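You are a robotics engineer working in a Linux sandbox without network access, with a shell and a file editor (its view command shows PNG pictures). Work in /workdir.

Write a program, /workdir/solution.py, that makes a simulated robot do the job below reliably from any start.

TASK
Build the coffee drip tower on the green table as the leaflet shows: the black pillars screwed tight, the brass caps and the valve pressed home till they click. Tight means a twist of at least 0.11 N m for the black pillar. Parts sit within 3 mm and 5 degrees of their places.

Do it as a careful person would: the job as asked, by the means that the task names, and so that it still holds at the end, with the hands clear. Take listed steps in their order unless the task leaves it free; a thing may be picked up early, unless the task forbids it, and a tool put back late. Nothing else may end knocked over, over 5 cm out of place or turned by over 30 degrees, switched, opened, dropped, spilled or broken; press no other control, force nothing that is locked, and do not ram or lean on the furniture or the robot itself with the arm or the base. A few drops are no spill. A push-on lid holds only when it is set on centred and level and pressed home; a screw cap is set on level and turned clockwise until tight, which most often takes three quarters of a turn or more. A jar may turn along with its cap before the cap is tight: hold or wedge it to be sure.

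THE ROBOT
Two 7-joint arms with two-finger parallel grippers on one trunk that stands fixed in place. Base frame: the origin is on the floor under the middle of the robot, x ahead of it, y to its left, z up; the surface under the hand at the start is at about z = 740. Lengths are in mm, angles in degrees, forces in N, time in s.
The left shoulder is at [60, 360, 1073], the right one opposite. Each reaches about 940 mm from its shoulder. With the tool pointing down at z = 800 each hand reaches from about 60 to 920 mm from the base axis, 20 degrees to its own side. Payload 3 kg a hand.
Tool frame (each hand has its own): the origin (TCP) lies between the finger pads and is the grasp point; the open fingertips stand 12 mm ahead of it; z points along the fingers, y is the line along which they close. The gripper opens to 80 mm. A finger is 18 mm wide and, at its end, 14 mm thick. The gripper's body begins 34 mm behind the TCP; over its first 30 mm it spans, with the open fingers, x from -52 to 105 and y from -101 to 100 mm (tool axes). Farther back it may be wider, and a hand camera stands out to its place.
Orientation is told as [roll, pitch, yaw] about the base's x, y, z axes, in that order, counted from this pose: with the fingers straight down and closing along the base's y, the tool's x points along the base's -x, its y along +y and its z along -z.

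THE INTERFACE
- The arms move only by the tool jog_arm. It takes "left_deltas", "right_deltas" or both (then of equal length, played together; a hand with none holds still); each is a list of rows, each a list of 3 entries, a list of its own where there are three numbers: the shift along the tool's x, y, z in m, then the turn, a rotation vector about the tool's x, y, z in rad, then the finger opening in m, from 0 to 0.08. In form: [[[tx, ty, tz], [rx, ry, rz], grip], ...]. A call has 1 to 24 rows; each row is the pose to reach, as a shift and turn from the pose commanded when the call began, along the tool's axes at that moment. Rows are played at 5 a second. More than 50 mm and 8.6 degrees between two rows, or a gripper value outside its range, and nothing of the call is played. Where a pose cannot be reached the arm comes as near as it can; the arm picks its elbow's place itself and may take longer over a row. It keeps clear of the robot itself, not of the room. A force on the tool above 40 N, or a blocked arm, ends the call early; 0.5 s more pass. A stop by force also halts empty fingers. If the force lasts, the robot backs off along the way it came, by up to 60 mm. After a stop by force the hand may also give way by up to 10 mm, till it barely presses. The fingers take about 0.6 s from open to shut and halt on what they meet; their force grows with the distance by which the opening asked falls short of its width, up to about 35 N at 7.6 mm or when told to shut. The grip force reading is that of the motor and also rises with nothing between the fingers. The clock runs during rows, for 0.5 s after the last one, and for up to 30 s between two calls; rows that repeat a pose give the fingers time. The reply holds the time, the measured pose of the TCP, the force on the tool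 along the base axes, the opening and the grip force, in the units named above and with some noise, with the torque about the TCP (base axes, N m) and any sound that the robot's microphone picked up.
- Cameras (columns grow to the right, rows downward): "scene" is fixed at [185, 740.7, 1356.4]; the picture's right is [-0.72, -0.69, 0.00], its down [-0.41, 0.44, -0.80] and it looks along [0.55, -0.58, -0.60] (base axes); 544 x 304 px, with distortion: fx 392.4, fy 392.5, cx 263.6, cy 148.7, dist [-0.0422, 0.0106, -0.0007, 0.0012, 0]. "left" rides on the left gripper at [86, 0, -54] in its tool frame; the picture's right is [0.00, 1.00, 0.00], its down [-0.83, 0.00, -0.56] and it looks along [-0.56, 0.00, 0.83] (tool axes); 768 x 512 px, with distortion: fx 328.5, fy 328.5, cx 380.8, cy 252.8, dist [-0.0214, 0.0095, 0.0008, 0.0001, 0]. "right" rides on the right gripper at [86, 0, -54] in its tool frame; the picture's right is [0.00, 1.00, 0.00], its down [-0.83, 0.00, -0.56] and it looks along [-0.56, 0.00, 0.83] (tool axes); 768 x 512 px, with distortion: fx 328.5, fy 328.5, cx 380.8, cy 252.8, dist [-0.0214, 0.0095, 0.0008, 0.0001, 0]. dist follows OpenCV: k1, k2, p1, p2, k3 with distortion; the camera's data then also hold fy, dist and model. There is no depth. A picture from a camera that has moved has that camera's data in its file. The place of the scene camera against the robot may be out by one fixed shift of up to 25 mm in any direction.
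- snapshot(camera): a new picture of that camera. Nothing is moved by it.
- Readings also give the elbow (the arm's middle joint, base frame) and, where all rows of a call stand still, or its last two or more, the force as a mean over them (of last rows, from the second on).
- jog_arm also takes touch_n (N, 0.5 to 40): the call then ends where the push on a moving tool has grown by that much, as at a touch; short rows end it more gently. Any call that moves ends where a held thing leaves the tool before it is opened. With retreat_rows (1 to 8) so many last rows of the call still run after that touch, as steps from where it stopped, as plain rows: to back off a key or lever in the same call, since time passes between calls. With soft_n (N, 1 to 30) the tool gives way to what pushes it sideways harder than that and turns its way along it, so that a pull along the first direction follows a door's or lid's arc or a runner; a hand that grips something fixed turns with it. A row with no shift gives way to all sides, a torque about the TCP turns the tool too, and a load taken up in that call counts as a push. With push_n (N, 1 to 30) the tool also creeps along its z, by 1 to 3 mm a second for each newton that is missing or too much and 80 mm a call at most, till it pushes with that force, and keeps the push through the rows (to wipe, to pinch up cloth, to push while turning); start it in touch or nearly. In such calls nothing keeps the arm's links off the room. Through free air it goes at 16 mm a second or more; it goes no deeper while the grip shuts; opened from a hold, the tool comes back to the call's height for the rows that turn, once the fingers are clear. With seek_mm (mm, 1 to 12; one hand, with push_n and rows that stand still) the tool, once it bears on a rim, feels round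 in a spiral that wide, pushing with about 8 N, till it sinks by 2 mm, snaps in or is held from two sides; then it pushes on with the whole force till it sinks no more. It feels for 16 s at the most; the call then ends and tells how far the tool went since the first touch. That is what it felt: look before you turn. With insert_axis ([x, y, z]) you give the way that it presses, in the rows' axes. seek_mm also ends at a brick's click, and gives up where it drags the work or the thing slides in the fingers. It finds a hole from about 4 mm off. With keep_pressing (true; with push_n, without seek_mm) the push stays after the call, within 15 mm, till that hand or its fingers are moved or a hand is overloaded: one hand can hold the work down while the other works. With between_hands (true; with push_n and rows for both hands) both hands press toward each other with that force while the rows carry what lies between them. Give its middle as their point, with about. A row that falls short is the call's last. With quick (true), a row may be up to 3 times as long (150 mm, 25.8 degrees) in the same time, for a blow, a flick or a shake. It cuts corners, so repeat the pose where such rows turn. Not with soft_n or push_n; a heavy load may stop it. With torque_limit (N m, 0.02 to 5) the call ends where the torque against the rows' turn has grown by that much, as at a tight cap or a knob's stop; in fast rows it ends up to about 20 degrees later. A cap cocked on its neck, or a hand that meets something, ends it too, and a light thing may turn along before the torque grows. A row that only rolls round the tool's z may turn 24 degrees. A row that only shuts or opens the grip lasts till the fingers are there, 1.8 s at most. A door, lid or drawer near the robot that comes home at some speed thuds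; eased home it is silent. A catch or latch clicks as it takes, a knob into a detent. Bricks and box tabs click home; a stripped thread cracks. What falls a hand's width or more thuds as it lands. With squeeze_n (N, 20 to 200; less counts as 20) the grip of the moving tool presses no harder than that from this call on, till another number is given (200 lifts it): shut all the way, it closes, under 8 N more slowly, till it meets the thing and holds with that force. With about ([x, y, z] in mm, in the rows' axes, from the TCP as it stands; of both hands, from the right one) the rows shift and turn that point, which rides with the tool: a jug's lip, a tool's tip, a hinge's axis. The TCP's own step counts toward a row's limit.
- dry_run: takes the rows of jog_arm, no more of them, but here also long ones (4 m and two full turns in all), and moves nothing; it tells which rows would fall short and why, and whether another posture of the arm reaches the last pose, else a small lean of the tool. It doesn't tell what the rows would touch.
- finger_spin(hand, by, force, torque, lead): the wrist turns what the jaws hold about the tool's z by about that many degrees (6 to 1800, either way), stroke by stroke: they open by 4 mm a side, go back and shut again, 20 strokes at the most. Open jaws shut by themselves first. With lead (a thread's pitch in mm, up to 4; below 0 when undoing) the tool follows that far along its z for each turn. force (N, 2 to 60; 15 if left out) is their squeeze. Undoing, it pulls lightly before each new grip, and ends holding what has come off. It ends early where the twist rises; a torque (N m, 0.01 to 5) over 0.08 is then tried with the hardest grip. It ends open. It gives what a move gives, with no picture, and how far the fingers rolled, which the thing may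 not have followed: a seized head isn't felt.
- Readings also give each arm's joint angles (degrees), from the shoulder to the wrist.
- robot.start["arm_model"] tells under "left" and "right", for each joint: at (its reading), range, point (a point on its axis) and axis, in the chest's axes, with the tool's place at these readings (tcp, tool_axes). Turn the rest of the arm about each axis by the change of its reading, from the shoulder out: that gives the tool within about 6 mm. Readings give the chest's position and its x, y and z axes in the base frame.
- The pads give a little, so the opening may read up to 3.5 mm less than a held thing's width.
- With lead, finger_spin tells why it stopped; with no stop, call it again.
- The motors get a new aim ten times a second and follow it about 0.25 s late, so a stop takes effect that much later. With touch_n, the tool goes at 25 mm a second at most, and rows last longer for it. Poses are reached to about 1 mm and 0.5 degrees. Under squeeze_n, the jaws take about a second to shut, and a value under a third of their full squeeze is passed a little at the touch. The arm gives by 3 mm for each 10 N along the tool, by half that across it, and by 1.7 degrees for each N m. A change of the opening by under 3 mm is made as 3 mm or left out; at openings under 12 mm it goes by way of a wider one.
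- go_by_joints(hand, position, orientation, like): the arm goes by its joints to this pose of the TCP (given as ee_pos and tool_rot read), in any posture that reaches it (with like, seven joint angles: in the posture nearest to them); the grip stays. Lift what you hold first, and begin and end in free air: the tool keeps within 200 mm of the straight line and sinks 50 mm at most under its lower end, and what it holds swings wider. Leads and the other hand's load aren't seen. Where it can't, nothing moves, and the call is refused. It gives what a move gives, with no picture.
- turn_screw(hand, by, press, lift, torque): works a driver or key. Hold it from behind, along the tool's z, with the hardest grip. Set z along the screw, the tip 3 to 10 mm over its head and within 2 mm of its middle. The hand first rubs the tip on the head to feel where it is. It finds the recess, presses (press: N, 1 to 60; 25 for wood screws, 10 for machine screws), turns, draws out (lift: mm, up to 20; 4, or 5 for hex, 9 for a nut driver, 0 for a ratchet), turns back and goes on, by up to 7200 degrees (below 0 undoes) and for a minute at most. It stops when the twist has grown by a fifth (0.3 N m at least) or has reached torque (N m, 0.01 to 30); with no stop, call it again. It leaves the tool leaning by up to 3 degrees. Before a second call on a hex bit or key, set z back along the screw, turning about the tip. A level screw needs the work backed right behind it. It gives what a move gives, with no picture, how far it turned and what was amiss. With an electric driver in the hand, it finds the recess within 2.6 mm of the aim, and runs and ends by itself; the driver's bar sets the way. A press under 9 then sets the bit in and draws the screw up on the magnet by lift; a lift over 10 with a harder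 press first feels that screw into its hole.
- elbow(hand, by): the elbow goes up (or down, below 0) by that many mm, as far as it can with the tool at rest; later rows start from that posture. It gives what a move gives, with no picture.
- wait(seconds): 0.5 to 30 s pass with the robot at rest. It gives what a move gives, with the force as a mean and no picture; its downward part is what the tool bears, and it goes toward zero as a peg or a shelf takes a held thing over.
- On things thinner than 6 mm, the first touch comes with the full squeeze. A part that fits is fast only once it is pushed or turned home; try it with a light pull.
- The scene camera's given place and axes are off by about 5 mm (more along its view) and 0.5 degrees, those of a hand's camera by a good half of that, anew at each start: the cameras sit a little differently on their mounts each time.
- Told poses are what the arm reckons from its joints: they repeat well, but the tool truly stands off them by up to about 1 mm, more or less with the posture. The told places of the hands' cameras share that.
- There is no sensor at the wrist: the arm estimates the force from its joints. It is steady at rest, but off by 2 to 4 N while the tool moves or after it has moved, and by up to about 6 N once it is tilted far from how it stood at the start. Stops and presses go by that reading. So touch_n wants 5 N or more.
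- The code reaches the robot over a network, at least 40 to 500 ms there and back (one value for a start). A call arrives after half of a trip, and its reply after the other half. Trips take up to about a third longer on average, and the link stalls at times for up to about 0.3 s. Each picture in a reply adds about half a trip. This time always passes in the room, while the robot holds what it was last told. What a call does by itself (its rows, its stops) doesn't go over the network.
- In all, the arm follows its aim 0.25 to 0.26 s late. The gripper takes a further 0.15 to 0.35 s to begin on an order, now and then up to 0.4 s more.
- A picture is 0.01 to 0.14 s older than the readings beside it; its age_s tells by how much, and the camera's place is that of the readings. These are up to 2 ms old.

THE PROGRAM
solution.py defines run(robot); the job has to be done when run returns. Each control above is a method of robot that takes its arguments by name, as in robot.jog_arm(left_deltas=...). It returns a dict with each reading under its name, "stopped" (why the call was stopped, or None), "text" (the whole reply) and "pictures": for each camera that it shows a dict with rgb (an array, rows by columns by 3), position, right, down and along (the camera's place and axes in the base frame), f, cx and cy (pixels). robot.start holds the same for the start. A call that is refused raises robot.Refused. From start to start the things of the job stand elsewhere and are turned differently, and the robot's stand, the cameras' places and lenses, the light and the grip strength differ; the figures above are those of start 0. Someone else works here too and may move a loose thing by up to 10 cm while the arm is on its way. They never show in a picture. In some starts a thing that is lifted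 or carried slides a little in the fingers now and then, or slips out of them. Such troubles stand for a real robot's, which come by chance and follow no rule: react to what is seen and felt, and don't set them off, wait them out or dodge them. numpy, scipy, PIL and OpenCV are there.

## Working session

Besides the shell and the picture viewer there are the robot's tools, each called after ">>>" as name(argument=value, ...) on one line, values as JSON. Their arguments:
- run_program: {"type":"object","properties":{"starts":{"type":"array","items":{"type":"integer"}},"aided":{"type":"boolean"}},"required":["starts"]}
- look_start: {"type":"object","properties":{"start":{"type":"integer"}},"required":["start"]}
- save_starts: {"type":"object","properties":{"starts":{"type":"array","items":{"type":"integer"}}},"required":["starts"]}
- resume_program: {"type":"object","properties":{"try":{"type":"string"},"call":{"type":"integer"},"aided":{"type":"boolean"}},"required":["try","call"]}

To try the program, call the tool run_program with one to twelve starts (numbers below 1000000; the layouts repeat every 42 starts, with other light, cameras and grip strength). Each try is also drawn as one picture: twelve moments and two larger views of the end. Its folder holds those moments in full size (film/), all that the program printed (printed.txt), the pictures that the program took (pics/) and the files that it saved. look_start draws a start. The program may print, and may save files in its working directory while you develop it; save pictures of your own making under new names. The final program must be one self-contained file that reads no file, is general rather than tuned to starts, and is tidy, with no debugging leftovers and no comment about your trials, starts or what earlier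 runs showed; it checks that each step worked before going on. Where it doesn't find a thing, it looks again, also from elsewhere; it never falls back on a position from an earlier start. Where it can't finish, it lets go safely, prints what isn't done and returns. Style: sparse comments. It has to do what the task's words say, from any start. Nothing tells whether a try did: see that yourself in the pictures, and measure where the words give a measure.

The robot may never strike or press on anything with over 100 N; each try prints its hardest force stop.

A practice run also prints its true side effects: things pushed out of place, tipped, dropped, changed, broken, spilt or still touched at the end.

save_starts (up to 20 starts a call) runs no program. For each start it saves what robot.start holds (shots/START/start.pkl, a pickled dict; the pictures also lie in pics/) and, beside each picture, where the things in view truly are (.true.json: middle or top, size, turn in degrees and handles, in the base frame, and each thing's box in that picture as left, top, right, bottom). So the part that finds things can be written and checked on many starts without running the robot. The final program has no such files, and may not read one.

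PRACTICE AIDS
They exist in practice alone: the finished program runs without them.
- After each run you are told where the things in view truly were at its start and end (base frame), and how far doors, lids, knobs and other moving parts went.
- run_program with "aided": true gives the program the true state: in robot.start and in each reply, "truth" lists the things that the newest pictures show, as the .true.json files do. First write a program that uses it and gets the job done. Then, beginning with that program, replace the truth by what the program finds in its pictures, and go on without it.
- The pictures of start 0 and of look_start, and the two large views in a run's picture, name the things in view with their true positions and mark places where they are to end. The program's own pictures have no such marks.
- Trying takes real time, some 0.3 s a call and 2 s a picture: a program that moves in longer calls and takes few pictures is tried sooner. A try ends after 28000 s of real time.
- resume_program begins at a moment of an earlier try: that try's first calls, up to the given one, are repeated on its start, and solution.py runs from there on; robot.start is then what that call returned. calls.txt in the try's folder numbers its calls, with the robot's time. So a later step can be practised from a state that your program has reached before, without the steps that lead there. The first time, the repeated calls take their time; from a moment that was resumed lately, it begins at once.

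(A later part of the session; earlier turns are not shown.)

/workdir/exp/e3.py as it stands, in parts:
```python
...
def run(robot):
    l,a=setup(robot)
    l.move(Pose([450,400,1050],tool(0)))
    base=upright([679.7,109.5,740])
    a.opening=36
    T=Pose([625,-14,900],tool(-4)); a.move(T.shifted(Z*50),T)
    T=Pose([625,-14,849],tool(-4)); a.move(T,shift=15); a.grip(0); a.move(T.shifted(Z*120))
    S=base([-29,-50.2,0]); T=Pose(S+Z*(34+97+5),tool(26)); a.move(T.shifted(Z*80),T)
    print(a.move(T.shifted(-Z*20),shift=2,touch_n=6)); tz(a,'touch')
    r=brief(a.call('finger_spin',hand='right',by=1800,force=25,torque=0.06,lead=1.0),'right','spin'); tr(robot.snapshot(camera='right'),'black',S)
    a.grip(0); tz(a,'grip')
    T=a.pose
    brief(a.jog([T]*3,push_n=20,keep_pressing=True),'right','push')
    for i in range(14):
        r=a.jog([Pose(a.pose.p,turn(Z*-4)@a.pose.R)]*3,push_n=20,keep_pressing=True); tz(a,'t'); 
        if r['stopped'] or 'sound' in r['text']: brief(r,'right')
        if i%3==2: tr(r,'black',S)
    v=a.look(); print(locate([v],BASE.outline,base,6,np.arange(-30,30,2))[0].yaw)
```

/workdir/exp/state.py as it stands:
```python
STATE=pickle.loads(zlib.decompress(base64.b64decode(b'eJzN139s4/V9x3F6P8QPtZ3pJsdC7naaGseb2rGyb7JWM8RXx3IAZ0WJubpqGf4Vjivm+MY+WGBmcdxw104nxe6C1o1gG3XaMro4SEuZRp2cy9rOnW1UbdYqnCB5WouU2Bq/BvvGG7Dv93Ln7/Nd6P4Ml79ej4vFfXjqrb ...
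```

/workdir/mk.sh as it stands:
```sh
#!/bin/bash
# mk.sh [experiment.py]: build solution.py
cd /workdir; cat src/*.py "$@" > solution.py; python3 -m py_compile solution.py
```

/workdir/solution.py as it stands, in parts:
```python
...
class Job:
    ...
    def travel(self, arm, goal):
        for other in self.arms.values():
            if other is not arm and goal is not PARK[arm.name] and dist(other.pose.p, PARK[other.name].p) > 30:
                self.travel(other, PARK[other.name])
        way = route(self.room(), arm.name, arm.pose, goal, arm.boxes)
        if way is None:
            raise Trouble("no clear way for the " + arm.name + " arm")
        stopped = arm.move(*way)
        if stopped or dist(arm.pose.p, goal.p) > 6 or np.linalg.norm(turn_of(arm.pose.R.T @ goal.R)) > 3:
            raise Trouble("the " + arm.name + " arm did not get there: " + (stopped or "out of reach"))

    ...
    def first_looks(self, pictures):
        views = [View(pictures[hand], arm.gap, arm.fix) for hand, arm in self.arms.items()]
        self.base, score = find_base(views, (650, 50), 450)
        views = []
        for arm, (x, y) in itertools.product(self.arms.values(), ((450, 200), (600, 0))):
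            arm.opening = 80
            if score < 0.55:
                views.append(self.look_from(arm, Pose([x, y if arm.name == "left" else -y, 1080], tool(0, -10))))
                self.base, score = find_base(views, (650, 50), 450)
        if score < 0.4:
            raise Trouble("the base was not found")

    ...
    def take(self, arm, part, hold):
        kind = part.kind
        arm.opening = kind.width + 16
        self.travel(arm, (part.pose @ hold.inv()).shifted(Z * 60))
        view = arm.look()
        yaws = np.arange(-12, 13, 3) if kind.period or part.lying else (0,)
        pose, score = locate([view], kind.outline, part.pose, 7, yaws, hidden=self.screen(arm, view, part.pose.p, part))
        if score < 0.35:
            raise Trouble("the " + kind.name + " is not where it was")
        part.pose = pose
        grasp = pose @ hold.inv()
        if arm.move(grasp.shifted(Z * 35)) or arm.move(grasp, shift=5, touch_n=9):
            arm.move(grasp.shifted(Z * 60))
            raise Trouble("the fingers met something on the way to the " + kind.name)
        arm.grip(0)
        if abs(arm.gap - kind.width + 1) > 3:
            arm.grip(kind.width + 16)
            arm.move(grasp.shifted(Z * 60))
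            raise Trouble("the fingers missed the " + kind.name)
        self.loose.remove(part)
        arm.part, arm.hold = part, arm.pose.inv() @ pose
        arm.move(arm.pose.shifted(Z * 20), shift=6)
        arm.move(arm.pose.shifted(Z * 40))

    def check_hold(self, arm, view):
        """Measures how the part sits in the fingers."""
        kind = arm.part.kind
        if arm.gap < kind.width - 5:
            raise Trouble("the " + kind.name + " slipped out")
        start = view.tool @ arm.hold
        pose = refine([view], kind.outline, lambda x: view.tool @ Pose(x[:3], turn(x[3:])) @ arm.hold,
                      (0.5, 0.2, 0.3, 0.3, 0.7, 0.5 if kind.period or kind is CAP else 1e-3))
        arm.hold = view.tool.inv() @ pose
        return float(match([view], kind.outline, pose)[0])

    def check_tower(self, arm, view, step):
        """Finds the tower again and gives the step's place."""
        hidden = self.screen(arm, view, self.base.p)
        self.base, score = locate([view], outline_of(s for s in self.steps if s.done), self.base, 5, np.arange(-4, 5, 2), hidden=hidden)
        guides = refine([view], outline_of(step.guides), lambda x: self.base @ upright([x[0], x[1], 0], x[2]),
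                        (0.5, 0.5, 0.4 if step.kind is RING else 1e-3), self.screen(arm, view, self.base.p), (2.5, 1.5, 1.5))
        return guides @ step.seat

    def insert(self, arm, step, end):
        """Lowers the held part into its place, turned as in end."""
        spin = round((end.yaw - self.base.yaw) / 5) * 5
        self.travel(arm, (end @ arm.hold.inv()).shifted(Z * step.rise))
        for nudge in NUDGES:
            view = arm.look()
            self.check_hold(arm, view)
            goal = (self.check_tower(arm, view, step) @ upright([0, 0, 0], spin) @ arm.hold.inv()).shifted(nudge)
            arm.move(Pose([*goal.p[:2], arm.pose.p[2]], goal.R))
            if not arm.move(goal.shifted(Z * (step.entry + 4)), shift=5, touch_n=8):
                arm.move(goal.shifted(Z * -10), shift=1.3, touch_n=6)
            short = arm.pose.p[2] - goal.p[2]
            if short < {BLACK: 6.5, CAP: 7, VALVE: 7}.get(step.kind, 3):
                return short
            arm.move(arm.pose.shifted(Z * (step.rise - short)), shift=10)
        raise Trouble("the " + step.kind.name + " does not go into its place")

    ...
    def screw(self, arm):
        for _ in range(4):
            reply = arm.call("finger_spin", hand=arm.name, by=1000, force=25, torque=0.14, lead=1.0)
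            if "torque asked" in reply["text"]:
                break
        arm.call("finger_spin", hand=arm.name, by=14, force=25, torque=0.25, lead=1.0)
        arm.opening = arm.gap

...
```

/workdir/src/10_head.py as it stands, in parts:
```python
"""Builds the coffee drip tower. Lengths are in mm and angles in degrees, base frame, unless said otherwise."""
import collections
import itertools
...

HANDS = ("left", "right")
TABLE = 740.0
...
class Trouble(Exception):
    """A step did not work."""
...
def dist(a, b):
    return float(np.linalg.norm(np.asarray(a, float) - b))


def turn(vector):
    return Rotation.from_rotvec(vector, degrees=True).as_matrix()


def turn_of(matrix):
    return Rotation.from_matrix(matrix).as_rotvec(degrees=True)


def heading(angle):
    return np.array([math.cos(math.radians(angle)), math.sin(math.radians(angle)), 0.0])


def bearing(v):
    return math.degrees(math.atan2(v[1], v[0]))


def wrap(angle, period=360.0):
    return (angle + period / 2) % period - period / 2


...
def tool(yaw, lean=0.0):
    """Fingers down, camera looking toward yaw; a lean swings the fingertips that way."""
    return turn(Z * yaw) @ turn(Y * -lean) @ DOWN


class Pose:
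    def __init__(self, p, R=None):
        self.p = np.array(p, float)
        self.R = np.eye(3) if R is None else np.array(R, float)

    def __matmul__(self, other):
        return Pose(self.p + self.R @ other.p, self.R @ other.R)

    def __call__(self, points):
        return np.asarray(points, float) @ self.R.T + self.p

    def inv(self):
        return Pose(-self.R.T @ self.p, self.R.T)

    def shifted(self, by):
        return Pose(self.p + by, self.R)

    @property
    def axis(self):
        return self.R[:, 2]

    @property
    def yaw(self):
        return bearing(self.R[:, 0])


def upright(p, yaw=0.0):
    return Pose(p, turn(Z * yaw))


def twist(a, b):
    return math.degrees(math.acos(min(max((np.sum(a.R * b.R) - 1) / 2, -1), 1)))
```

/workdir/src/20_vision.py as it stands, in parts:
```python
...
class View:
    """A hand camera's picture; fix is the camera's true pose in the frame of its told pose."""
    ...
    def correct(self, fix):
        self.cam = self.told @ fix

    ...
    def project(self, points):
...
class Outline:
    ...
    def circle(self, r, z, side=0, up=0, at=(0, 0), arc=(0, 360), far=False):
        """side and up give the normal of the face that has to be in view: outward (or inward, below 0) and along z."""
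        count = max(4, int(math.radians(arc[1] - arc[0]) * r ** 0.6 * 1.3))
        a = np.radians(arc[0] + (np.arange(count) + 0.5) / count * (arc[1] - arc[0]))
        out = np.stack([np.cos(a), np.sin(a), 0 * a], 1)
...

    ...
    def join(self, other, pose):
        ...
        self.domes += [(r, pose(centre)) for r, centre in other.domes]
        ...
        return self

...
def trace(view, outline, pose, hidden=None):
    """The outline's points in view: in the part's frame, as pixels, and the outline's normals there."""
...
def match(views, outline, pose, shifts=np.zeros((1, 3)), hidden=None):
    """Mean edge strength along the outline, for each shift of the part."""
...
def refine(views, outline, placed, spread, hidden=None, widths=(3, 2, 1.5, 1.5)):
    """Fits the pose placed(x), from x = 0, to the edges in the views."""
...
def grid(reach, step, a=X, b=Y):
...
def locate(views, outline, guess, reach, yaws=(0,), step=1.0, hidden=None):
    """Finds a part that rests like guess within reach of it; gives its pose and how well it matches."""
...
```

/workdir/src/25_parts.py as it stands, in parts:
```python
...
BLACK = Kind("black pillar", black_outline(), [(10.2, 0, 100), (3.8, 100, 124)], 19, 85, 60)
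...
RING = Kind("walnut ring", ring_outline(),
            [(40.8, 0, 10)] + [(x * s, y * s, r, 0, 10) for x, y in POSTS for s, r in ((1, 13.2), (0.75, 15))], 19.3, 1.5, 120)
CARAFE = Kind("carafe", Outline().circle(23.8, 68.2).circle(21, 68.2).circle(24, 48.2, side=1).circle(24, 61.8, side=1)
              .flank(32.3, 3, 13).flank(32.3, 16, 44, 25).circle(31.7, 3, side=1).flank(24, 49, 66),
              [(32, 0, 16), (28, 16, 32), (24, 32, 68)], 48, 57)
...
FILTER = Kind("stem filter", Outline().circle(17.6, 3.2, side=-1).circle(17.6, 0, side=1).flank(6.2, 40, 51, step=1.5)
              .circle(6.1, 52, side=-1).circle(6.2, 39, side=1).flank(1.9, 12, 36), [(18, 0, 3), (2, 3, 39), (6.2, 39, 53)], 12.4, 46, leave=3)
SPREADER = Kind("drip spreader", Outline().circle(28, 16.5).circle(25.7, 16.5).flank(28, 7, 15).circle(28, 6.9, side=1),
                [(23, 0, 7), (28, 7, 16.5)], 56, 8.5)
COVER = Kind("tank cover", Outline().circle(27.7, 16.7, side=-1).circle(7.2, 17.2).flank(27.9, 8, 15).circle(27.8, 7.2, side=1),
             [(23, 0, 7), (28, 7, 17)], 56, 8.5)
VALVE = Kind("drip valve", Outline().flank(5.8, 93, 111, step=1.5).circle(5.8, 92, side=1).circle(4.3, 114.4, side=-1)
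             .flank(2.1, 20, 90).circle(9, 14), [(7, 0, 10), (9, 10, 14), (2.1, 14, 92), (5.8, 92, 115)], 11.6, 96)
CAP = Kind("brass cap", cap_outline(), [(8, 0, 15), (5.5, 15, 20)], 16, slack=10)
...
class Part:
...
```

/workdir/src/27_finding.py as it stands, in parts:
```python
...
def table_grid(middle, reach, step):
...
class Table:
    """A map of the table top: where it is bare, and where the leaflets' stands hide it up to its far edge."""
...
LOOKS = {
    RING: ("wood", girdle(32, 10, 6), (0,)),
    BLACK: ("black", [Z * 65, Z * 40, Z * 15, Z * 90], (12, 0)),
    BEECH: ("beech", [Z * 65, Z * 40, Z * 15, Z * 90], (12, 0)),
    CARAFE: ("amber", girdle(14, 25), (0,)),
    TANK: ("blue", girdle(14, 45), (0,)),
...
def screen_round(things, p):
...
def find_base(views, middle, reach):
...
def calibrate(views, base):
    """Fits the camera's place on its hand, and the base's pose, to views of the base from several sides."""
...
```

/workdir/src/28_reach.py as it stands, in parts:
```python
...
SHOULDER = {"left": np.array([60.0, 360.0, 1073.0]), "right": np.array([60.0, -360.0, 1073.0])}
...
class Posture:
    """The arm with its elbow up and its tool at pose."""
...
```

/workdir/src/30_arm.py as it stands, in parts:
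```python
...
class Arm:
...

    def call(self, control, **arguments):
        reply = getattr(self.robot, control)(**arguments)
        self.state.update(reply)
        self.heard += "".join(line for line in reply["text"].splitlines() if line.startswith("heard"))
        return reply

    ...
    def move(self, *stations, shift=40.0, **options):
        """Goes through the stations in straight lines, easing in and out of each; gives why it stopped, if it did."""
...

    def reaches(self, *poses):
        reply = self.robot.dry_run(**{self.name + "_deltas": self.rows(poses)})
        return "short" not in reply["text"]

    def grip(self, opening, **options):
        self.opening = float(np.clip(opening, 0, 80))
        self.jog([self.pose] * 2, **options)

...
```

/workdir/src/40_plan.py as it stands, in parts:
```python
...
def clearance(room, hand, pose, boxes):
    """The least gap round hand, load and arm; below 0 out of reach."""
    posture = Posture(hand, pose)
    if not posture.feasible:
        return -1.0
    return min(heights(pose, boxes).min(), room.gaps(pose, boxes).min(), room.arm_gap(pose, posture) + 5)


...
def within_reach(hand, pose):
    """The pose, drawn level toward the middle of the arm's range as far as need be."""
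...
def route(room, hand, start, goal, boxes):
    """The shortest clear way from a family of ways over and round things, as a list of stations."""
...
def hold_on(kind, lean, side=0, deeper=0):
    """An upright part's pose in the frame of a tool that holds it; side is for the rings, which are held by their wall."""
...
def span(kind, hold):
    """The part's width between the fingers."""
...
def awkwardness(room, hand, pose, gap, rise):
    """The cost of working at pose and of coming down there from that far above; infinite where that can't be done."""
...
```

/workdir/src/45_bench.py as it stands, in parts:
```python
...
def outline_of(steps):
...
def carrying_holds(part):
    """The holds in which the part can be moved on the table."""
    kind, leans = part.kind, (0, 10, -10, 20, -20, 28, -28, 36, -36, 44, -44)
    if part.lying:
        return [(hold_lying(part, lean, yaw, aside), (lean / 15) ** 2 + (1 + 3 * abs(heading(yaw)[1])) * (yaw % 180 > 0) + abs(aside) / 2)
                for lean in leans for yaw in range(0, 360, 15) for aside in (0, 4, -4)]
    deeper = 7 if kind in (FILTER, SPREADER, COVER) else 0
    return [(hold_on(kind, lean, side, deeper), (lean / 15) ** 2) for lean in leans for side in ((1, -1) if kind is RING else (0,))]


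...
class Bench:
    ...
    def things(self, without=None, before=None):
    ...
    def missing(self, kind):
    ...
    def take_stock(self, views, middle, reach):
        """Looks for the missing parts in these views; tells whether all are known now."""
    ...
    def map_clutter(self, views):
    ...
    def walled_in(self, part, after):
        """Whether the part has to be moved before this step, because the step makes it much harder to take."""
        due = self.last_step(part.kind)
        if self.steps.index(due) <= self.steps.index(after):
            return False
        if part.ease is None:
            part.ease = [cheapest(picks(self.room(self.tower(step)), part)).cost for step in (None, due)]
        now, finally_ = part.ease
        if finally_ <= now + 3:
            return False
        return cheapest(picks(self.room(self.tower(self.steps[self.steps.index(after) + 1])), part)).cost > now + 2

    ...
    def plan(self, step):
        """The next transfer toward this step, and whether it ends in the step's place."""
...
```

```bash
cd /workdir && python3 - <<'EOF'
s=open('src/45_bench.py').read()
s=s.replace("(0, 10, -10, 20, -20, 28, -28, 36, -36, 44, -44)","(0, 10, -10, 20, -20, 28, -28, 35, -35, 42, -42, 49, -49)")
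s=s.replace('''    deeper = 7 if kind in (FILTER, SPREADER, COVER) else 0
    return [(hold_on(kind, lean, side, deeper), (lean / 15) ** 2) for lean in leans for side in ((1, -1) if kind is RING else (0,))]''',
'''    deeper = {FILTER: 3, SPREADER: 7, COVER: 7}.get(kind, 0)
    return [(hold_on(kind, lean, side, deeper), (lean / 15) ** 2) for lean in leans for side in ((1, -1) if kind is RING else (0,))]''')
s=s.replace("now, finally_ = part.ease\n        if finally_ <=","now, later = part.ease\n        if later <=")
open('src/45_bench.py','w').write(s)
s=open('src/30_arm.py').read()
s=s.replace('''    def call(self''','''    @property
    def load(self):
        return [(self.part.kind, self.pose @ self.hold)] if self.part else []

    def call(self''')
a=s.index('    def reaches'); b=s.index('    def grip')
s=s[:a]+'''    def lift(self, by, **options):
        return self.move(self.pose.shifted(Z * by), **options)

'''+s[b:]
open('src/30_arm.py','w').write(s)
EOF
cat > src/50_job.py <<'EOF'
# ---------------------------------------------------------------- the job

PARK = {"left": Pose([430, 500, 1100], tool(0)), "right": Pose([430, -500, 1100], tool(0))}
NUDGES = [np.zeros(3), np.zeros(3)] + [heading(a) * r for r in (1.2, 2.2) for a in (0, 180, 90, 270)]


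class Job(Bench):
    def __init__(self, robot):
        super().__init__()
        state = dict(robot.start)
        self.arms = {name: Arm(robot, name, state) for name in HANDS}
        self.lost_near = None

    def screen(self, arm, near, without=None):
        return screen_round(self.things(without) + arm.load, near)

    def travel(self, arm, goal):
        for other in self.arms.values():
            if other is not arm and goal is not PARK[arm.name] and dist(other.pose.p, PARK[other.name].p) > 30:
                self.travel(other, PARK[other.name])
        way = route(self.room(self.things()), arm.name, arm.pose, goal, arm.boxes)
        if way is None:
            raise Trouble("no clear way for the " + arm.name + " arm")
        stopped = arm.move(*way)
        if stopped or dist(arm.pose.p, goal.p) > 6 or twist(arm.pose, goal) > 3:
            raise Trouble("the " + arm.name + " arm did not get there: " + (stopped or "out of reach"))

    def look_from(self, arm, poses):
        """Views from these poses, or from as near to them as there is room and reach for."""
        views, room = [], self.room(self.things())
        for pose in poses:
            options = (within_reach(arm.name, pose.shifted(Z * up)) for up in (0, 50, 100, 150, 200))
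            for option in (o for o in options if clearance(room, arm.name, o, arm.boxes) > 25):
                with contextlib.suppress(Trouble):
                    self.travel(arm, option)
                views.append(arm.look())
                break
        return views

    # ------------------------------------------------------------ looking for things

    def overview(self, arm):
        side, centre = SIDE[arm.name], self.base.p * [1, 1, 0]
        spots = ((-150, 300, -18), (30, 290, -8), (40, 70, -12), (-150, 70, -18))
        return self.look_from(arm, [Pose(centre + [x, side * y, 1030], tool(0, lean)) for x, y, lean in spots])

    def close_ups(self, arm, p, height):
        yaws = [bearing(p - SHOULDER[arm.name]) + SIDE[arm.name] * a for a in (75, 0, -85)]
        return self.look_from(arm, [Pose(p * [1, 1, 0] - heading(yaw) * 35 + Z * height, tool(yaw)) for yaw in yaws])

    def survey(self, pictures):
        """Finds the base, calibrates both hand cameras on it, and finds the parts."""
        views = [View(pictures[hand], arm.gap, arm.fix) for hand, arm in self.arms.items()]
        base, score = find_base(views, (650, 50), 450)
        for arm, (x, y) in itertools.product(self.arms.values(), ((450, 200), (600, 0))):
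            if score < 0.55:
                views += self.look_from(arm, [Pose([x, y * SIDE[arm.name], 1080], tool(0, -10))])
                base, score = find_base(views, (650, 50), 450)
        if score < 0.4:
            raise Trouble("the base was not found")
        self.base, views = base, []
        for arm in self.arms.values():
            wide = self.overview(arm)
            close = self.close_ups(arm, self.base.p, 915)
            arm.fix, self.base = calibrate(close + wide[2:], self.base)
            for view in wide:
                view.correct(arm.fix)
            views += wide + close
        self.table = Table(views, self.base.p)
        self.take_stock(views, self.base.p, 560)
        self.map_clutter(views)

    def seek(self):
        """Looks for the missing parts, first round where one was lost."""
        if self.lost_near is not None:
            arm = min(self.arms.values(), key=lambda a: dist(SHOULDER[a.name], self.lost_near) + 0.5 * dist(a.pose.p, self.lost_near))
            arm.opening = 80
            if self.take_stock(self.close_ups(arm, self.lost_near, 930), self.lost_near, 160):
                return
        views = []
        for arm in self.arms.values():
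            arm.opening = 80
            views += self.overview(arm)
        self.take_stock(views, self.base.p, 560)

    def lose(self, part, near):
        if part in self.loose:
            self.loose.remove(part)
        self.lost_near = near

    # ------------------------------------------------------------ taking and placing

    def take(self, arm, part, hold):
        kind, width = part.kind, span(part.kind, hold)
        arm.opening = min(width + kind.slack, 80)
        planned = part.pose @ hold.inv()
        try:
            self.travel(arm, planned.shifted(Z * 60))
        except Trouble:
            self.failed.append((arm.name, planned))
            raise
        view, hidden = arm.look(), self.screen(arm, part.pose.p, part)
        yaws = np.arange(-180, 180, 10) if part.lying else np.arange(-kind.period / 2, kind.period / 2 + 1, 3)
        pose, _ = locate([view], kind.outline, part.pose, 9, yaws, hidden=hidden)
        if likeness([view], kind, pose, hidden) < 0.33:
            self.lose(part, part.middle)
            raise Trouble("the " + kind.name + " is not where it was")
        grasp, part.pose = pose @ hold.inv(), pose
        if awkwardness(self.room(self.things(part)), arm.name, grasp, arm.opening, 60) == math.inf and \
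                (dist(grasp.p, planned.p) > 2.5 or twist(grasp, planned) > 6):
            raise Trouble("the " + kind.name + " has moved")
        if arm.move(grasp.shifted(Z * 35)) or arm.move(grasp, shift=5, touch_n=9) or dist(arm.pose.p, grasp.p) > 3:
            self.failed.append((arm.name, grasp))
            arm.move(grasp.shifted(Z * 60))
            raise Trouble("the fingers did not get to the " + kind.name)
        arm.grip(0)
        if not kind.width - 4 < arm.gap < width + 2:
            arm.grip(width + kind.slack)
            arm.move(grasp.shifted(Z * 60))
            raise Trouble("the fingers missed the " + kind.name)
        self.loose.remove(part)
        arm.part, arm.hold = part, arm.pose.inv() @ pose
        arm.lift(20, shift=6)
        arm.lift(40)
        self.check_grip(arm)

    def check_grip(self, arm):
        if arm.part and arm.gap < arm.part.kind.width - 5:
            part, arm.part, arm.hold = arm.part, None, None
            self.lose(part, arm.pose.p)
            raise Trouble("the " + part.kind.name + " slipped out")

    def check_hold(self, arm, view):
        """Measures how the part sits in the fingers."""
        self.check_grip(arm)
        kind, outline = arm.part.kind, arm.part.kind.outline

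        def fitted(hold, spread):
            pose = refine([view], outline, lambda x: view.tool @ Pose(x[:3], turn(x[3:])) @ hold, spread)
            return float(match([view], outline, pose)[0]), view.tool.inv() @ pose

        spin = 0.5 if kind.period or kind is CAP else 1e-3
        steady, hold = fitted(arm.hold, (0.5, 0.2, 0.3, 0.3, 0.7, spin))
        shifts = grid(10, 1, X, Z)
        tipped = [Pose(np.zeros(3), turn(Y * a)) @ arm.hold for a in np.arange(-16, 17, 2)]
        scores = np.array([match([view], outline, view.tool @ h, shifts @ view.tool.R.T) for h in tipped])
        i, j = np.unravel_index(scores.argmax(), scores.shape)
        slid, other = fitted(tipped[i].shifted(shifts[j]), (1, 0.2, 1, 0.3, 2, spin))
        arm.hold = other if slid > steady + 0.05 else hold
        return steady, slid

    def check_tower(self, arm, view, step):
        """Finds the tower again and gives the step's place."""
        built, guides = outline_of(s for s in self.steps if s.done), outline_of(step.guides)
        hidden = self.screen(arm, self.base.p)
        base, score = locate([view], built, self.base, 5, np.arange(-4, 5, 2) if step.kind is not CAP else (0,), hidden=hidden)
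        if score < 0.33:
            raise Trouble("the tower is not where it was")
        if step.kind is not CAP:
            self.base = base
        found = refine([view], guides, lambda x: base @ upright([x[0], x[1], 0], x[2]),
                       (0.5, 0.5, 0.4 if step.kind is RING else 1e-3), screen_round(self.things() + arm.load, base.p), (2.5, 1.5, 1.5))
        return found @ step.seat

    def insert(self, arm, step, end):
        """Lowers the held part into its place, turned as in end."""
        spin = round((end.yaw - self.base.yaw) / 5) * 5
        self.travel(arm, (end @ arm.hold.inv()).shifted(Z * step.rise))
        for nudge in NUDGES:
            view = arm.look()
            self.check_hold(arm, view)
            goal = (self.check_tower(arm, view, step) @ upright([0, 0, 0], spin) @ arm.hold.inv()).shifted(nudge)
            arm.move(Pose([*goal.p[:2], arm.pose.p[2]], goal.R))
            if not arm.move(goal.shifted(Z * (step.entry + 4)), shift=5, touch_n=8):
                arm.move(goal.shifted(Z * -10), shift=1.3, touch_n=6)
            self.check_grip(arm)
            short = arm.pose.p[2] - goal.p[2]
            if short < {BLACK: 6.5, CAP: 7, VALVE: 7}.get(step.kind, 3):
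                return short
            arm.lift(step.rise - short, shift=10)
        raise Trouble("the " + step.kind.name + " does not go into its place")

    def release(self, arm, rise):
        kind = arm.part.kind
        arm.grip(max(arm.gap + 3, span(kind, arm.hold) + kind.leave))
        arm.part = arm.hold = None
        arm.lift(25, shift=8)
        arm.lift(rise - 25)

    def set_down(self, arm, end):
        part = arm.part
        self.travel(arm, (end @ arm.hold.inv()).shifted(Z * 50))
        self.check_grip(arm)
        if not part.lying:
            self.check_hold(arm, arm.look())
        goal = end @ arm.hold.inv()
        if not (arm.move(goal.shifted(Z * 5), shift=5, touch_n=8) or arm.move(goal.shifted(Z * -10), shift=1.3, touch_n=6)):
            raise Trouble("the " + part.kind.name + " did not touch down")
        self.check_grip(arm)
        self.release(arm, 55)
        self.loose.append(Part(part.kind, end))

    def screw(self, arm):
        for _ in range(4):
            reply = arm.call("finger_spin", hand=arm.name, by=1000, force=25, torque=0.14, lead=1.0)
            if "torque asked" in reply["text"]:
                break
        arm.call("finger_spin", hand=arm.name, by=14, force=25, torque=0.25, lead=1.0)
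        arm.opening = arm.gap

    def press(self, arm):
        arm.lift(-36, shift=1.5, touch_n=30)
        if "snap" not in arm.heard:
            raise Trouble("the " + arm.part.kind.name + " did not click")

    def check_seat(self, arm, step):
        view, seat = arm.look(), self.base @ step.seat
        hidden = screen_round(self.things(), seat.p)
        pose, score = locate([view], step.kind.outline, seat, 4, np.arange(-30, 30, 3) if step.kind is BLACK else (0,), hidden=hidden)
        return score, (pose.p - seat.p)[:2]

    def advance(self, step):
        """Makes one transfer toward this step."""
        if any(self.missing(kind) for kind in LOOKS):
            self.seek()
        transfer, final = self.plan(step)
        arm, transfer.part.pose = self.arms[transfer.hand], transfer.start
        self.take(arm, transfer.part, transfer.hold)
        if not final:
            return self.set_down(arm, transfer.end)
        arm.heard = ""
        self.insert(arm, step, transfer.end)
        if step.kind is BLACK:
            self.screw(arm)
        if step.kind in (CAP, VALVE):
            self.press(arm)
        self.release(arm, {CARAFE: 130, CAP: 40}.get(step.kind, 55))
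        self.check_seat(arm, step)
        step.done = True

    def do(self, step):
        setbacks = 0
        while not step.done:
            try:
                self.advance(step)
            except Trouble as trouble:
                print("Setback:", trouble)
                setbacks += 1
                for arm in self.arms.values():
                    with contextlib.suppress(Trouble):
                        self.check_grip(arm)
                if setbacks > 4 or any(arm.part for arm in self.arms.values()):
                    raise


EOF
sed -i 's/^import collections$/import collections\nimport contextlib/; s/^HANDS = ("left", "right")$/HANDS = ("left", "right")\nSIDE = {"left": 1, "right": -1}/' src/10_head.py
cat > exp/util.py <<'EOF'
np.set_printoptions(precision=1,suppress=True,linewidth=170)
import re,pickle,base64,zlib,time,functools,traceback
N={'img':0}; LOG=open('log.txt','w',buffering=1)
def log(*a): print(*a,file=LOG)
def overlay(view,items,name,size=420,pad=25):
    pxs=[trace(view,o,p,h)[1] for o,p,h in items]; px=np.vstack(pxs+[view.project(items[0][1].p[None])] if not len(pxs[0]) else pxs[:1])
    c=(px.min(0)+px.max(0))/2; w=min((px.max(0)-px.min(0)).max()+2*pad,700); s=size/w
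    M=np.array([[-s,0,size/2+s*c[0]],[0,-s,size/2+s*c[1]]])
    im=cv2.warpAffine(np.ascontiguousarray(view.rgb[...,::-1]),M,(size,size),flags=cv2.INTER_CUBIC)
    for q,col in zip(pxs,[(255,0,255),(0,255,255),(255,255,0)]):
        for p in q@M[:,:2].T+M[:,2]: cv2.circle(im,(int(p[0]*8),int(p[1]*8)),7,col,-1,cv2.LINE_AA,3)
    N['img']+=1; f='d%03d_%s.jpg'%(N['img'],name.replace(' ','_')); cv2.imwrite(f,im); return f[:4]
_call=Arm.call
def call(self,control,**a):
    r=_call(self,control,**a)
    extra=[l for l in r['text'].split('\n') if l and not l.startswith(('chest','left','right','clock','truth'))]
    if extra: log('    [%s %s %.0fs]'%(control,self.name,r['clock']),re.sub('stopped in row.*as much as was asked.*tool got','touch',' | '.join(extra))[:300],'z',round(self.pose.p[2],1),'F',self.force,'gap',self.gap)
    return r
Arm.call=call
_look=Arm.look
def look(self):
    r=self.robot.snapshot(camera=self.name); N['truth']=r.get('truth',[]); N['view']=v=View(r['pictures'][self.name],self.gap,self.fix); return v
Arm.look=look
def truth_of(kind,near):
    w=kind.name.split(); T=[t for t in N.get('truth',[]) if w[0] in t['name'] and w[-1] in t['name']]
    if not T: return ''
    t=min(T,key=lambda t:dist(t['centre'],near)); return 'T%s tilt %s'%(t['centre'],t['tilt'])
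def relative(hold,ref):
    d=hold@ref.inv(); return '%s %s'%(d.p,turn_of(d.R))
def snapshot_state(job):
    name={id(v):k for k,v in globals().items() if isinstance(v,Kind)}; P=lambda p:(p.p.tolist(),p.R.tolist())
    return dict(base=P(job.base),steps=[s.done for s in job.steps],loose=[(name[id(p.kind)],P(p.pose),p.floor) for p in job.loose],
        fix={h:P(a.fix) for h,a in job.arms.items()},opening={h:a.opening for h,a in job.arms.items()},clutter=np.round(job.clutter,1).astype(np.float32),
        table=(job.table.cells[0,0].tolist(),np.packbits(job.table.top),np.packbits(job.table.bare),len(job.table.top)))
def restore(job,d):
    job.base=Pose(*d['base']); job.loose=[Part(globals()[k],Pose(*p),f) for k,p,f in d['loose']]; job.clutter=np.array(d['clutter'],float)
    for s,done in zip(job.steps,d['steps']): s.done=done
    for h,a in job.arms.items(): a.fix=Pose(*d['fix'][h]); a.opening=d['opening'][h]
    o,top,bare,n=d['table']; t=job.table=Table.__new__(Table); t.cells=table_grid(np.array(o)+640,640,4).reshape(n,n,3)
    t.top,t.bare=(np.unpackbits(m)[:n*n].reshape(n,n)>0 for m in (top,bare)); t.leeway=4*cv2.distanceTransform(t.top.astype(np.uint8),cv2.DIST_L2,3)
def checkpoint(job,tag):
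    clock=job.arms['left'].state['clock']
    pickle.dump((clock,snapshot_state(job)),open('cp_%s.pkl'%tag,'wb')); log('== checkpoint',tag,'clock',clock,'wall %.0f'%(time.time()-T0))
T0=time.time()
EOF
cat > exp/hooks.py <<'EOF'
def hook(name):
    def deco(f):
        old=getattr(Job,name)
        setattr(Job,name,lambda self,*a,**k:f(old,self,*a,**k))
    return deco
D=lambda g:'%.0f/%.0f'%(wrap(bearing(g.R[:,1])-90),np.degrees(np.arcsin(-g.R[2,0])))
@hook('plan')
def _(old,self,step):
    t=time.process_time(); r=old(self,step); (cost,hand,part,hold,start,end),final=r
    log('PLAN',part.kind.name,hand,'cost %.1f'%cost,'pick',part.middle,D(start@hold.inv()),'put' if final else 'stage %s'%end.p,D(end@hold.inv()),'%.1fs'%(time.process_time()-t)); return r
_likeness=likeness
def likeness(views,kind,pose,hidden=None):
    s=_likeness(views,kind,pose,hidden)
    if len(views)==1: log('  likeness %.2f'%s,pose(Z*kind.outline.middle),truth_of(kind,pose.p),overlay(views[0],[(kind.outline,pose,hidden)],kind.name,pad=60))
    return s
@hook('take')
def _(old,self,arm,part,hold):
    p0=part.pose; old(self,arm,part,hold); log('  took: moved',part.pose.p-p0.p,'gap',arm.gap,'hold',relative(arm.hold,hold))
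@hook('take_stock')
def _(old,self,views,middle,reach):
    n=len(self.loose); r=old(self,views,middle,reach); log('  stock',len(views),r,[(p.kind.name,np.round(p.middle).tolist(),round(p.score,2)) for p in self.loose[n:]]); return r
@hook('check_hold')
def _(old,self,arm,view):
    h0=arm.hold; s=old(self,arm,view); log('  hold',relative(arm.hold,h0),'steady %.2f slid %.2f gap %.1f'%(*s,arm.gap),(view.tool@arm.hold)(Z*arm.part.kind.outline.middle),truth_of(arm.part.kind,arm.pose.p)); return s
@hook('check_tower')
def _(old,self,arm,view,step):
    try: r=old(self,arm,view,step)
    except Trouble: r=None; raise
    finally:
        hid=self.screen(arm,self.base.p); g=(r or self.base@step.seat)@step.seat.inv(); built=outline_of(s for s in self.steps if s.done)
        items=[(built,g,hid)]+([(arm.part.kind.outline,view.tool@arm.hold,None)] if arm.part else [])
        log('  tower',self.base.p[:2],'%.1f'%self.base.yaw,'guides',g.p[:2]-self.base.p[:2],'%.1f'%(g.yaw-self.base.yaw),'score %.2f %.2f'%(match([view],built,g,hidden=hid)[0],match([view],outline_of(step.guides),g,hidden=hid)[0]),overlay(view,items,step.kind.name,size=700))
    return r
@hook('insert')
def _(old,self,arm,step,end):
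    s=old(self,arm,step,end); log('  inserted: short %.1f'%s); return s
@hook('check_seat')
def _(old,self,arm,step):
    s=old(self,arm,step); p=(self.base@step.seat); log('  seat',s,truth_of(step.kind,p.p),overlay(N['view'],[(step.kind.outline,p,screen_round(self.things(),p.p))],'seat',pad=60)); return s
@hook('travel')
def _(old,self,arm,goal):
    try: old(self,arm,goal)
    except Trouble as e:
        P=Posture(arm.name,goal); log('  travel failed',e,arm.pose.p,goal.p,turn_of(arm.pose.R.T@goal.R),arm.state[arm.name+'_joint angles'],'model',np.round([P.span,P.bend,P.roll,P.spin]),P.elbow,arm.state[arm.name+'_elbow']); raise
@hook('advance')
def _(old,self,step):
    try: old(self,step)
    except Trouble as e: log('!! TROUBLE',e); raise
    N['n']=N.get('n',0)+1; checkpoint(self,'%02d'%N['n'])
@hook('survey')
def _(old,self,pictures):
    old(self,pictures); checkpoint(self,'00')
EOF
cat > exp/e7.py <<'EOF'
def run(robot):
    job=Job(robot)
    try:
        if 'STATE' in globals(): restore(job,STATE)
        else: job.survey(robot.start['pictures'])
        for step in job.steps: job.do(step)
        for arm in job.arms.values(): job.travel(arm,PARK[arm.name])
        print('finished',job.arms['left'].state['clock'])
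    except Trouble as e: print('TROUBLE',e,[s.done for s in job.steps].count(True))
    except Exception: print(traceback.format_exc()[-600:])
EOF
./mk.sh exp/util.py exp/hooks.py exp/e7.py; python3 tmp/t5.py 30
```

```text
30 51s 1:cover l12 165/-20 >(430,-150) | 7:beech r4 60/-0 >(400,239) | 7:beech r4 60/-0 >(430,119) | 7:filter r28 -180/-49 >(520,-210) | 8:beech r3 -15/-0 >(520,0) | 13:cap r17 11/-0 >(390,298) | 14:cap r18 0/0 >(429,129) | 15:cap r26 -176/-28 >(428,-9)
```

>>> run_program(starts=[0,37], aided=true)

```text
start 0: the program ran to its end; ended at 930 s after 314 calls; force stops 0; side effects: ct ball1 is still touched; picture: runs/023_start0/film.png
truly, at the start (base frame, mm): beech pillar middle [695.0, -19.0, 811.0], turned -94.0 degrees; beech pillar middle [691.0, -74.0, 811.0], turned -94.0 degrees; beech pillar middle [688.0, -128.0, 811.0], turned -94.0 degrees; walnut ring middle [494.0, 274.0, 745.0], turned 28.0 degrees; walnut ring middle [801.0, 288.0, 745.0], turned -92.0 degrees; amber carafe middle [637.0, 487.0, 774.0], turned -18.0 degrees; grounds glass middle [631.0, 380.0, 774.0], turned 113.0 degrees; blue drip tank middle [738.0, 415.0, 779.0], turned 90.0 degrees; stem filter middle [796.0, 178.0, 766.0], turned -166.0 degrees; drip spreader middle [790.0, -100.0, 748.0], turned -30.0 degrees; tank cover middle [535.0, 118.0, 748.0], turned -176.0 degrees; black pillar middle [625.0, -14.0, 814.0], turned -94.0 degrees; brass cap middle [768.0, -244.0, 748.0], turned 59.0 degrees; black pillar middle [622.0, -69.0, 814.0], turned -94.0 degrees; brass cap middle [683.0, -278.0, 748.0], turned 47.0 degrees; black pillar middle [618.0, -124.0, 814.0], turned -94.0 degrees
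truly, at the end (base frame, mm): beech pillar middle [639.0, 66.0, 933.0], turned -135.0 degrees; beech pillar middle [735.0, 99.0, 933.0], turned -45.0 degrees; beech pillar middle [659.0, 164.0, 933.0], turned -75.0 degrees; walnut ring middle [673.0, 124.0, 868.0], turned 19.0 degrees; walnut ring middle [668.0, 99.0, 978.0], turned 139.0 degrees; amber carafe middle [678.0, 110.0, 797.0], turned -58.0 degrees; grounds glass middle [678.0, 111.0, 889.0], turned 102.0 degrees; blue drip tank middle [738.0, 415.0, 779.0], turned 90.0 degrees; stem filter middle [678.0, 111.0, 886.0], turned -57.0 degrees; drip spreader middle [679.0, 110.0, 925.0], turned -131.0 degrees; tank cover middle [535.0, 118.0, 748.0], turned -176.0 degrees; black pillar middle [734.0, 99.0, 825.0], turned -84.0 degrees; brass cap middle [659.0, 165.0, 995.0], turned 48.0 degrees; black pillar middle [640.0, 66.0, 825.0], turned -25.0 degrees; brass cap middle [735.0, 99.0, 994.0], turned -85.0 degrees; black pillar middle [659.0, 165.0, 825.0], turned 6.0 degrees
Setback: the brass cap did not click
TROUBLE the brass cap did not click 14

start 37: the program ran to its end; ended at 884 s after 308 calls; force stops 0; side effects: ct ring1 is still touched; picture: runs/023_start37/film.png
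truly, at the start (base frame, mm): beech pillar middle [666.0, -123.0, 811.0], turned -91.0 degrees; beech pillar middle [665.0, -178.0, 811.0], turned -91.0 degrees; beech pillar middle [663.0, -233.0, 811.0], turned -91.0 degrees; walnut ring middle [560.0, 179.0, 745.0], turned -95.0 degrees; walnut ring middle [705.0, 193.0, 745.0], turned -97.0 degrees; amber carafe middle [430.0, 315.0, 774.0], turned -13.0 degrees; grounds glass middle [579.0, 348.0, 774.0], turned -178.0 degrees; blue drip tank middle [674.0, 331.0, 779.0], turned 51.0 degrees; stem filter middle [845.0, -121.0, 766.0], turned 8.0 degrees; drip spreader middle [760.0, -90.0, 748.0], turned 40.0 degrees; tank cover middle [414.0, 175.0, 748.0], turned 131.0 degrees; black pillar middle [596.0, -122.0, 814.0], turned -91.0 degrees; brass cap middle [565.0, 149.0, 758.0], turned 76.0 degrees; black pillar middle [595.0, -177.0, 814.0], turned -91.0 degrees; brass cap middle [459.0, -132.0, 748.0], turned 170.0 degrees; black pillar middle [593.0, -232.0, 814.0], turned -91.0 degrees
truly, at the end (base frame, mm): beech pillar middle [634.0, 0.0, 933.0], turned -127.0 degrees; beech pillar middle [556.0, 62.0, 933.0], turned -144.0 degrees; beech pillar middle [541.0, -37.0, 933.0], turned -40.0 degrees; walnut ring middle [591.0, 3.0, 1032.0], turned -97.0 degrees; walnut ring middle [592.0, 6.0, 868.0], turned -98.0 degrees; amber carafe middle [578.0, 7.0, 797.0], turned -22.0 degrees; grounds glass middle [577.0, 8.0, 889.0], turned -171.0 degrees; blue drip tank middle [674.0, 331.0, 779.0], turned 51.0 degrees; drip spreader middle [577.0, 7.0, 925.0], turned 91.0 degrees; tank cover middle [414.0, 175.0, 748.0], turned 131.0 degrees; black pillar middle [634.0, -1.0, 825.0], turned -67.0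 degrees; brass cap middle [399.0, -20.0, 748.0], turned 165.0 degrees; black pillar middle [541.0, -37.0, 825.0], turned -52.0 degrees; brass cap middle [459.0, -132.0, 748.0], turned 170.0 degrees; black pillar middle [556.0, 62.0, 825.0], turned -141.0 degrees; brass cap middle [451.0, -236.0, 748.0], turned 45.0 degrees
Setback: the walnut ring does not go into its place
TROUBLE the walnut ring does not go into its place 12
```

```bash
cd /workdir && grep -v checkpoint runs/023_start0/log.txt | cut -c1-210 | awk 'NR<=32 || NR>118'; grep checkpoint runs/023_start0/log.txt | tail -1
```

```text
  stock 14 True [('walnut ring', [501.0, 261.0, 745.0], 0.86), ('walnut ring', [786.0, 289.0, 745.0], 0.83), ('black pillar', [621.0, -69.0, 814.0], 0.72), ('black pillar', [625.0, -14.0, 814.0], 0.7), ('black 
PLAN black pillar left cost 3.0 pick [625.1 -14.5 813.6] -65/-0 put -45/-0 6.0s
  likeness 0.87 [625.4 -14.  813.6] T[625.0, -14.0, 814.0] tilt 0 d001
  took: moved [0.3 0.4 0. ] gap 18.7 hold [ 0.1 -0.6  0.9] [ 0.2 -0.   0.1]
  hold [0.2 0.1 0.1] [ 0.2  0.2 -0. ] steady 0.84 slid 0.84 gap 18.7 [736.3 109.9 869.7] T[737.0, 110.0, 870.0] tilt 1
  tower [679.3 109.9] 0.2 guides [0. 0.] -0.0 score 0.89 0.89 d002
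    [jog_arm left 102s] touch z 864.8 F [ 0.1 -2.4  0.3] gap 18.7
  inserted: short 3.9
    [finger_spin left 165s] fingers rolled: 1000.0 | strokes: 7 z 862.4 F [ 0.8 -0.8 -0.3] gap 29.8
    [finger_spin left 202s] fingers rolled: 403.0 | strokes: 5 | stopped: the twist at the wrist rose to the torque asked for z 861.7 F [ 0.1 -1.6  1. ] gap 29.8
    [finger_spin left 215s] fingers rolled: 1.0 | strokes: 2 | stopped: the twist at the wrist rose to the torque asked for z 861.7 F [ 1.3 -1.7  1.4] gap 29.8
  seat (0.8330329478015421, array([ 2.3, -1.2])) T[740.0, 108.0, 825.0] tilt 0 d003
PLAN black pillar left cost 3.0 pick [ 617.6 -124.4  813.6] -125/-0 put -15/-0 0.3s
  likeness 0.87 [ 617.5 -123.2  813.6] T[618.0, -124.0, 814.0] tilt 0 d004
  took: moved [-0.1  1.2  0. ] gap 18.7 hold [-0.5 -0.1 -0.4] [-0.  -0.1  0. ]
  hold [ 0.1 -0.5 -0. ] [-0.   0.  -0.1] steady 0.85 slid 0.85 gap 18.7 [650.3 159.  871.5] T[651.0, 159.0, 872.0] tilt 0
  tower [681.7 113.4] -4.8 guides [-0. -0.] -0.0 score 0.86 0.86 d005
    [jog_arm left 242s] touch z 863.6 F [ 2.  -0.9  0.8] gap 18.7
  inserted: short 4.1
    [finger_spin left 305s] fingers rolled: 1000.0 | strokes: 7 z 861.7 F [ 2.4 -0.3 -0.6] gap 29.8
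    [finger_spin left 342s] fingers rolled: 406.0 | strokes: 5 | stopped: the twist at the wrist rose to the torque asked for z 860.7 F [1.3 1.4 0.4] gap 29.8
    [finger_spin left 355s] fingers rolled: 2.0 | strokes: 2 | stopped: the twist at the wrist rose to the torque asked for z 860.7 F [ 1.3 -2.3  0.9] gap 29.8
  seat (0.8440163909442296, array([-2.1,  1.9])) T[656.0, 167.0, 825.0] tilt 0 d006
PLAN black pillar right cost 2.5 pick [621.4 -69.4 813.6] -2/-0 put 70/-0 0.1s
  likeness 0.85 [621.6 -69.6 813.6] T[622.0, -69.0, 814.0] tilt 0 d007
  took: moved [ 0.2 -0.2  0. ] gap 18.7 hold [ 0.1 -0.  -0.5] [0.  0.  0.2]
  hold [-0.5 -0.1 -0.3] [-0.5  0.1  0.1] steady 0.84 slid 0.84 gap 18.7 [649.1  66.2 870.2] T[649.0, 66.0, 870.0] tilt 0
  tower [676.8 112.9] -8.0 guides [-0.1  0. ] 0.0 score 0.82 0.83 d008
    [jog_arm right 384s] touch z 863.7 F [3.7 3.4 1.5] gap 18.7
  inserted: short 4.6
    [finger_spin right 447s] fingers rolled: 1000.0 | strokes: 7 z 860.9 F [0.6 2.4 1.5] gap 29.8
    [finger_spin right 492s] fingers rolled: 414.0 | strokes: 5 | stopped: the twist at the wrist rose to the torque asked for z 859.5 F [0.7 2.4 0. ] gap 29.8
  hold [ 0. -0.  0.] [ 0.  -0.1 -0. ] steady 0.85 slid 0.85 gap 14.9 [ 734.2   96.9 1017.9] T[734.0, 96.0, 1017.0] tilt 1
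  tower [676.7 109.9] -10.8 guides [ 0.3 -0.6] -0.0 score 0.47 0.61 d041
    [jog_arm right 849s] touch z 1007.0 F [-0.8 -2.7  1.7] gap 14.9
  hold [ 0. -0.  0.] [ 0.  -0.2 -0. ] steady 0.85 slid 0.87 gap 14.9 [ 734.8   97.8 1017.6] T[735.0, 96.0, 1016.0] tilt 0
  tower [676.7 109.9] -10.8 guides [ 0.2 -0.4] -0.0 score 0.44 0.59 d042
    [jog_arm right 854s] touch z 1006.8 F [-0.6  0.1  1.4] gap 14.9
  hold [ 0. -0.  0.] [-0.  -0.1  0. ] steady 0.85 slid 0.88 gap 14.9 [ 732.6   97.7 1017.5] T[733.0, 97.0, 1016.0] tilt 1
  tower [676.7 109.9] -10.8 guides [ 0.3 -0.1] 0.0 score 0.44 0.58 d043
    [jog_arm right 861s] touch z 999.4 F [ 0.3 -0.9  1.6] gap 14.9
  inserted: short 3.2
    [jog_arm right 865s] heard: snap | touch z 996.2 F [-1.7 -1.4  2.8] gap 14.9
  seat (0.5841799543543009, array([ 0.5, -1.9])) T[735.0, 99.0, 994.0] tilt 0 d044
PLAN brass cap right cost 12.9 pick [ 768.  -245.4  748. ] 60/-0 stage [390.  199.9 749.9] 0/-0 4.0s
  likeness 0.72 [ 767.8 -245.   748. ] T[768.0, -244.0, 748.0] tilt 101 d045
  took: moved [-0.1  0.5  0. ] gap 14.9 hold [ 0.5 -0.3 -0.6] [ 0.1  0.  -0.1]
    [jog_arm right 894s] touch z 752.7 F [ 0.9 -0.7  1.7] gap 14.9
PLAN brass cap left cost 10.8 pick [400.  199.9 748. ] 0/-34 put -116/67 0.3s
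  likeness 0.82 [400.4 201.  748. ] T[400.0, 201.0, 748.0] tilt 100 d046
  took: moved [0.4 1.5 0. ] gap 14.6 hold [ 0.8 -0.3  0.4] [0.1 0.4 0.2]
  hold [ 0.3 -0.2  0.2] [ 0.1 -0.4 -0.1] steady 0.85 slid 0.84 gap 14.6 [ 658.2  163.7 1018.3] T[658.0, 163.0, 1018.0] tilt 0
  tower [676.7 109.9] -10.8 guides [0.8 0.9] 0.0 score 0.53 0.59 d047
    [jog_arm left 927s] touch z 1001.1 F [ 2.7 -0.1  1.3] gap 14.6
  inserted: short 1.7
    [jog_arm left 930s] touch z 996.8 F [2.4 1.2 4.5] gap 14.4
!! TROUBLE the brass cap did not click
== checkpoint 14 clock 898.2 wall 951
```

```bash
cd /workdir && grep -v checkpoint runs/023_start37/log.txt | cut -c1-210 | tail -62 | head -32
```

```text
  tower [577.2   7.6] -8.5 guides [-0.2 -0. ] -0.0 score 0.65 0.66 d025
    [jog_arm right 708s] touch z 938.3 F [-0.1 -0.4  0.4] gap 54.9
  inserted: short 0.6
  seat (0.6832229799081623, array([ 0.2, -1.1])) T[577.0, 7.0, 925.0] tilt 0 d026
PLAN beech pillar right cost 2.1 pick [ 664.8 -123.4  811.1] 60/-0 put 21/-0 3.3s
  likeness 0.77 [ 666.5 -123.2  811.1] T[666.0, -123.0, 811.0] tilt 0 d027
  took: moved [1.7 0.2 0. ] gap 19.9 hold [-0.7  0.3  0.1] [ 0.3 -0.1 -0.1]
  hold [0.1 0.  0. ] [-0.7  0.1 -0. ] steady 0.75 slid 0.75 gap 19.9 [634.3  -0.8 980.8] T[634.0, -1.0, 982.0] tilt 0
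  tower [577.2   7. ] -7.8 guides [0.1 0.2] -0.0 score 0.70 0.64 d028
    [jog_arm right 736s] touch z 969.0 F [ 2.4 -0.4  2.1] gap 19.9
  inserted: short -0.1
  seat (0.7615634268418492, array([-0. , -0.4])) T[634.0, -2.0, 933.0] tilt 0 d029
PLAN beech pillar right cost 2.1 pick [ 664.8 -178.5  811.1] 60/-0 put 7/-0 2.3s
  likeness 0.77 [ 664.5 -178.6  811.1] T[665.0, -178.0, 811.0] tilt 0 d030
  took: moved [-0.3 -0.1  0. ] gap 19.9 hold [0.7 0.8 0.5] [-0.1 -0.2  0.2]
  hold [-0.3 -0.4 -0.2] [-0.4  0.3 -0. ] steady 0.77 slid 0.77 gap 19.9 [555.3  61.2 980.9] T[555.0, 61.0, 982.0] tilt 0
  tower [577.8   7.3] -8.3 guides [-0.   0.5] 0.0 score 0.70 0.66 d031
    [jog_arm right 766s] touch z 969.5 F [0.6 0.4 2.8] gap 19.9
  inserted: short 0.3
  seat (0.7706530568998635, array([-0.5, -0.1])) T[556.0, 61.0, 933.0] tilt 0 d032
PLAN beech pillar right cost 1.6 pick [ 663.9 -233.3  811.1] -15/-0 put 37/-0 1.1s
  likeness 0.77 [ 663.4 -233.7  811.1] T[663.0, -233.0, 811.0] tilt 0 d033
  took: moved [-0.5 -0.4  0. ] gap 19.9 hold [-0.1  0.2  0.1] [ 0.1 -0.3 -0.4]
  hold [ 0.2 -0.  -0.1] [-0.1  0.3 -0. ] steady 0.74 slid 0.76 gap 19.9 [541.4 -38.5 979.4] T[541.0, -38.0, 980.0] tilt 0
  tower [577.3   7.3] -8.5 guides [-0.2  0.2] -0.0 score 0.68 0.60 d034
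    [jog_arm right 792s] touch z 969.3 F [ 1.  -0.9  1.3] gap 19.9
  inserted: short 0.4
  seat (0.7700796888448793, array([-0.2,  0.1])) T[541.0, -37.0, 933.0] tilt 0 d035
PLAN walnut ring left cost 2.6 pick [544.2 179.4 745. ] -35/-10 put -38/-10 0.3s
  likeness 0.82 [542.9 179.4 745. ] T[560.0, 179.0, 745.0] tilt 0 d036
  took: moved [-1.3 -0.1  0. ] gap 17.9 hold [-0.4  0.2 -0.6] [-0.4 -0.  -0.1]
  hold [0.4 0.2 0. ] [-0.  -0.1  0.7] steady 0.41 slid 0.45 gap 17.9 [ 577.3    7.7 1032.3] T[592.0, 4.0, 1032.0] tilt 0
```

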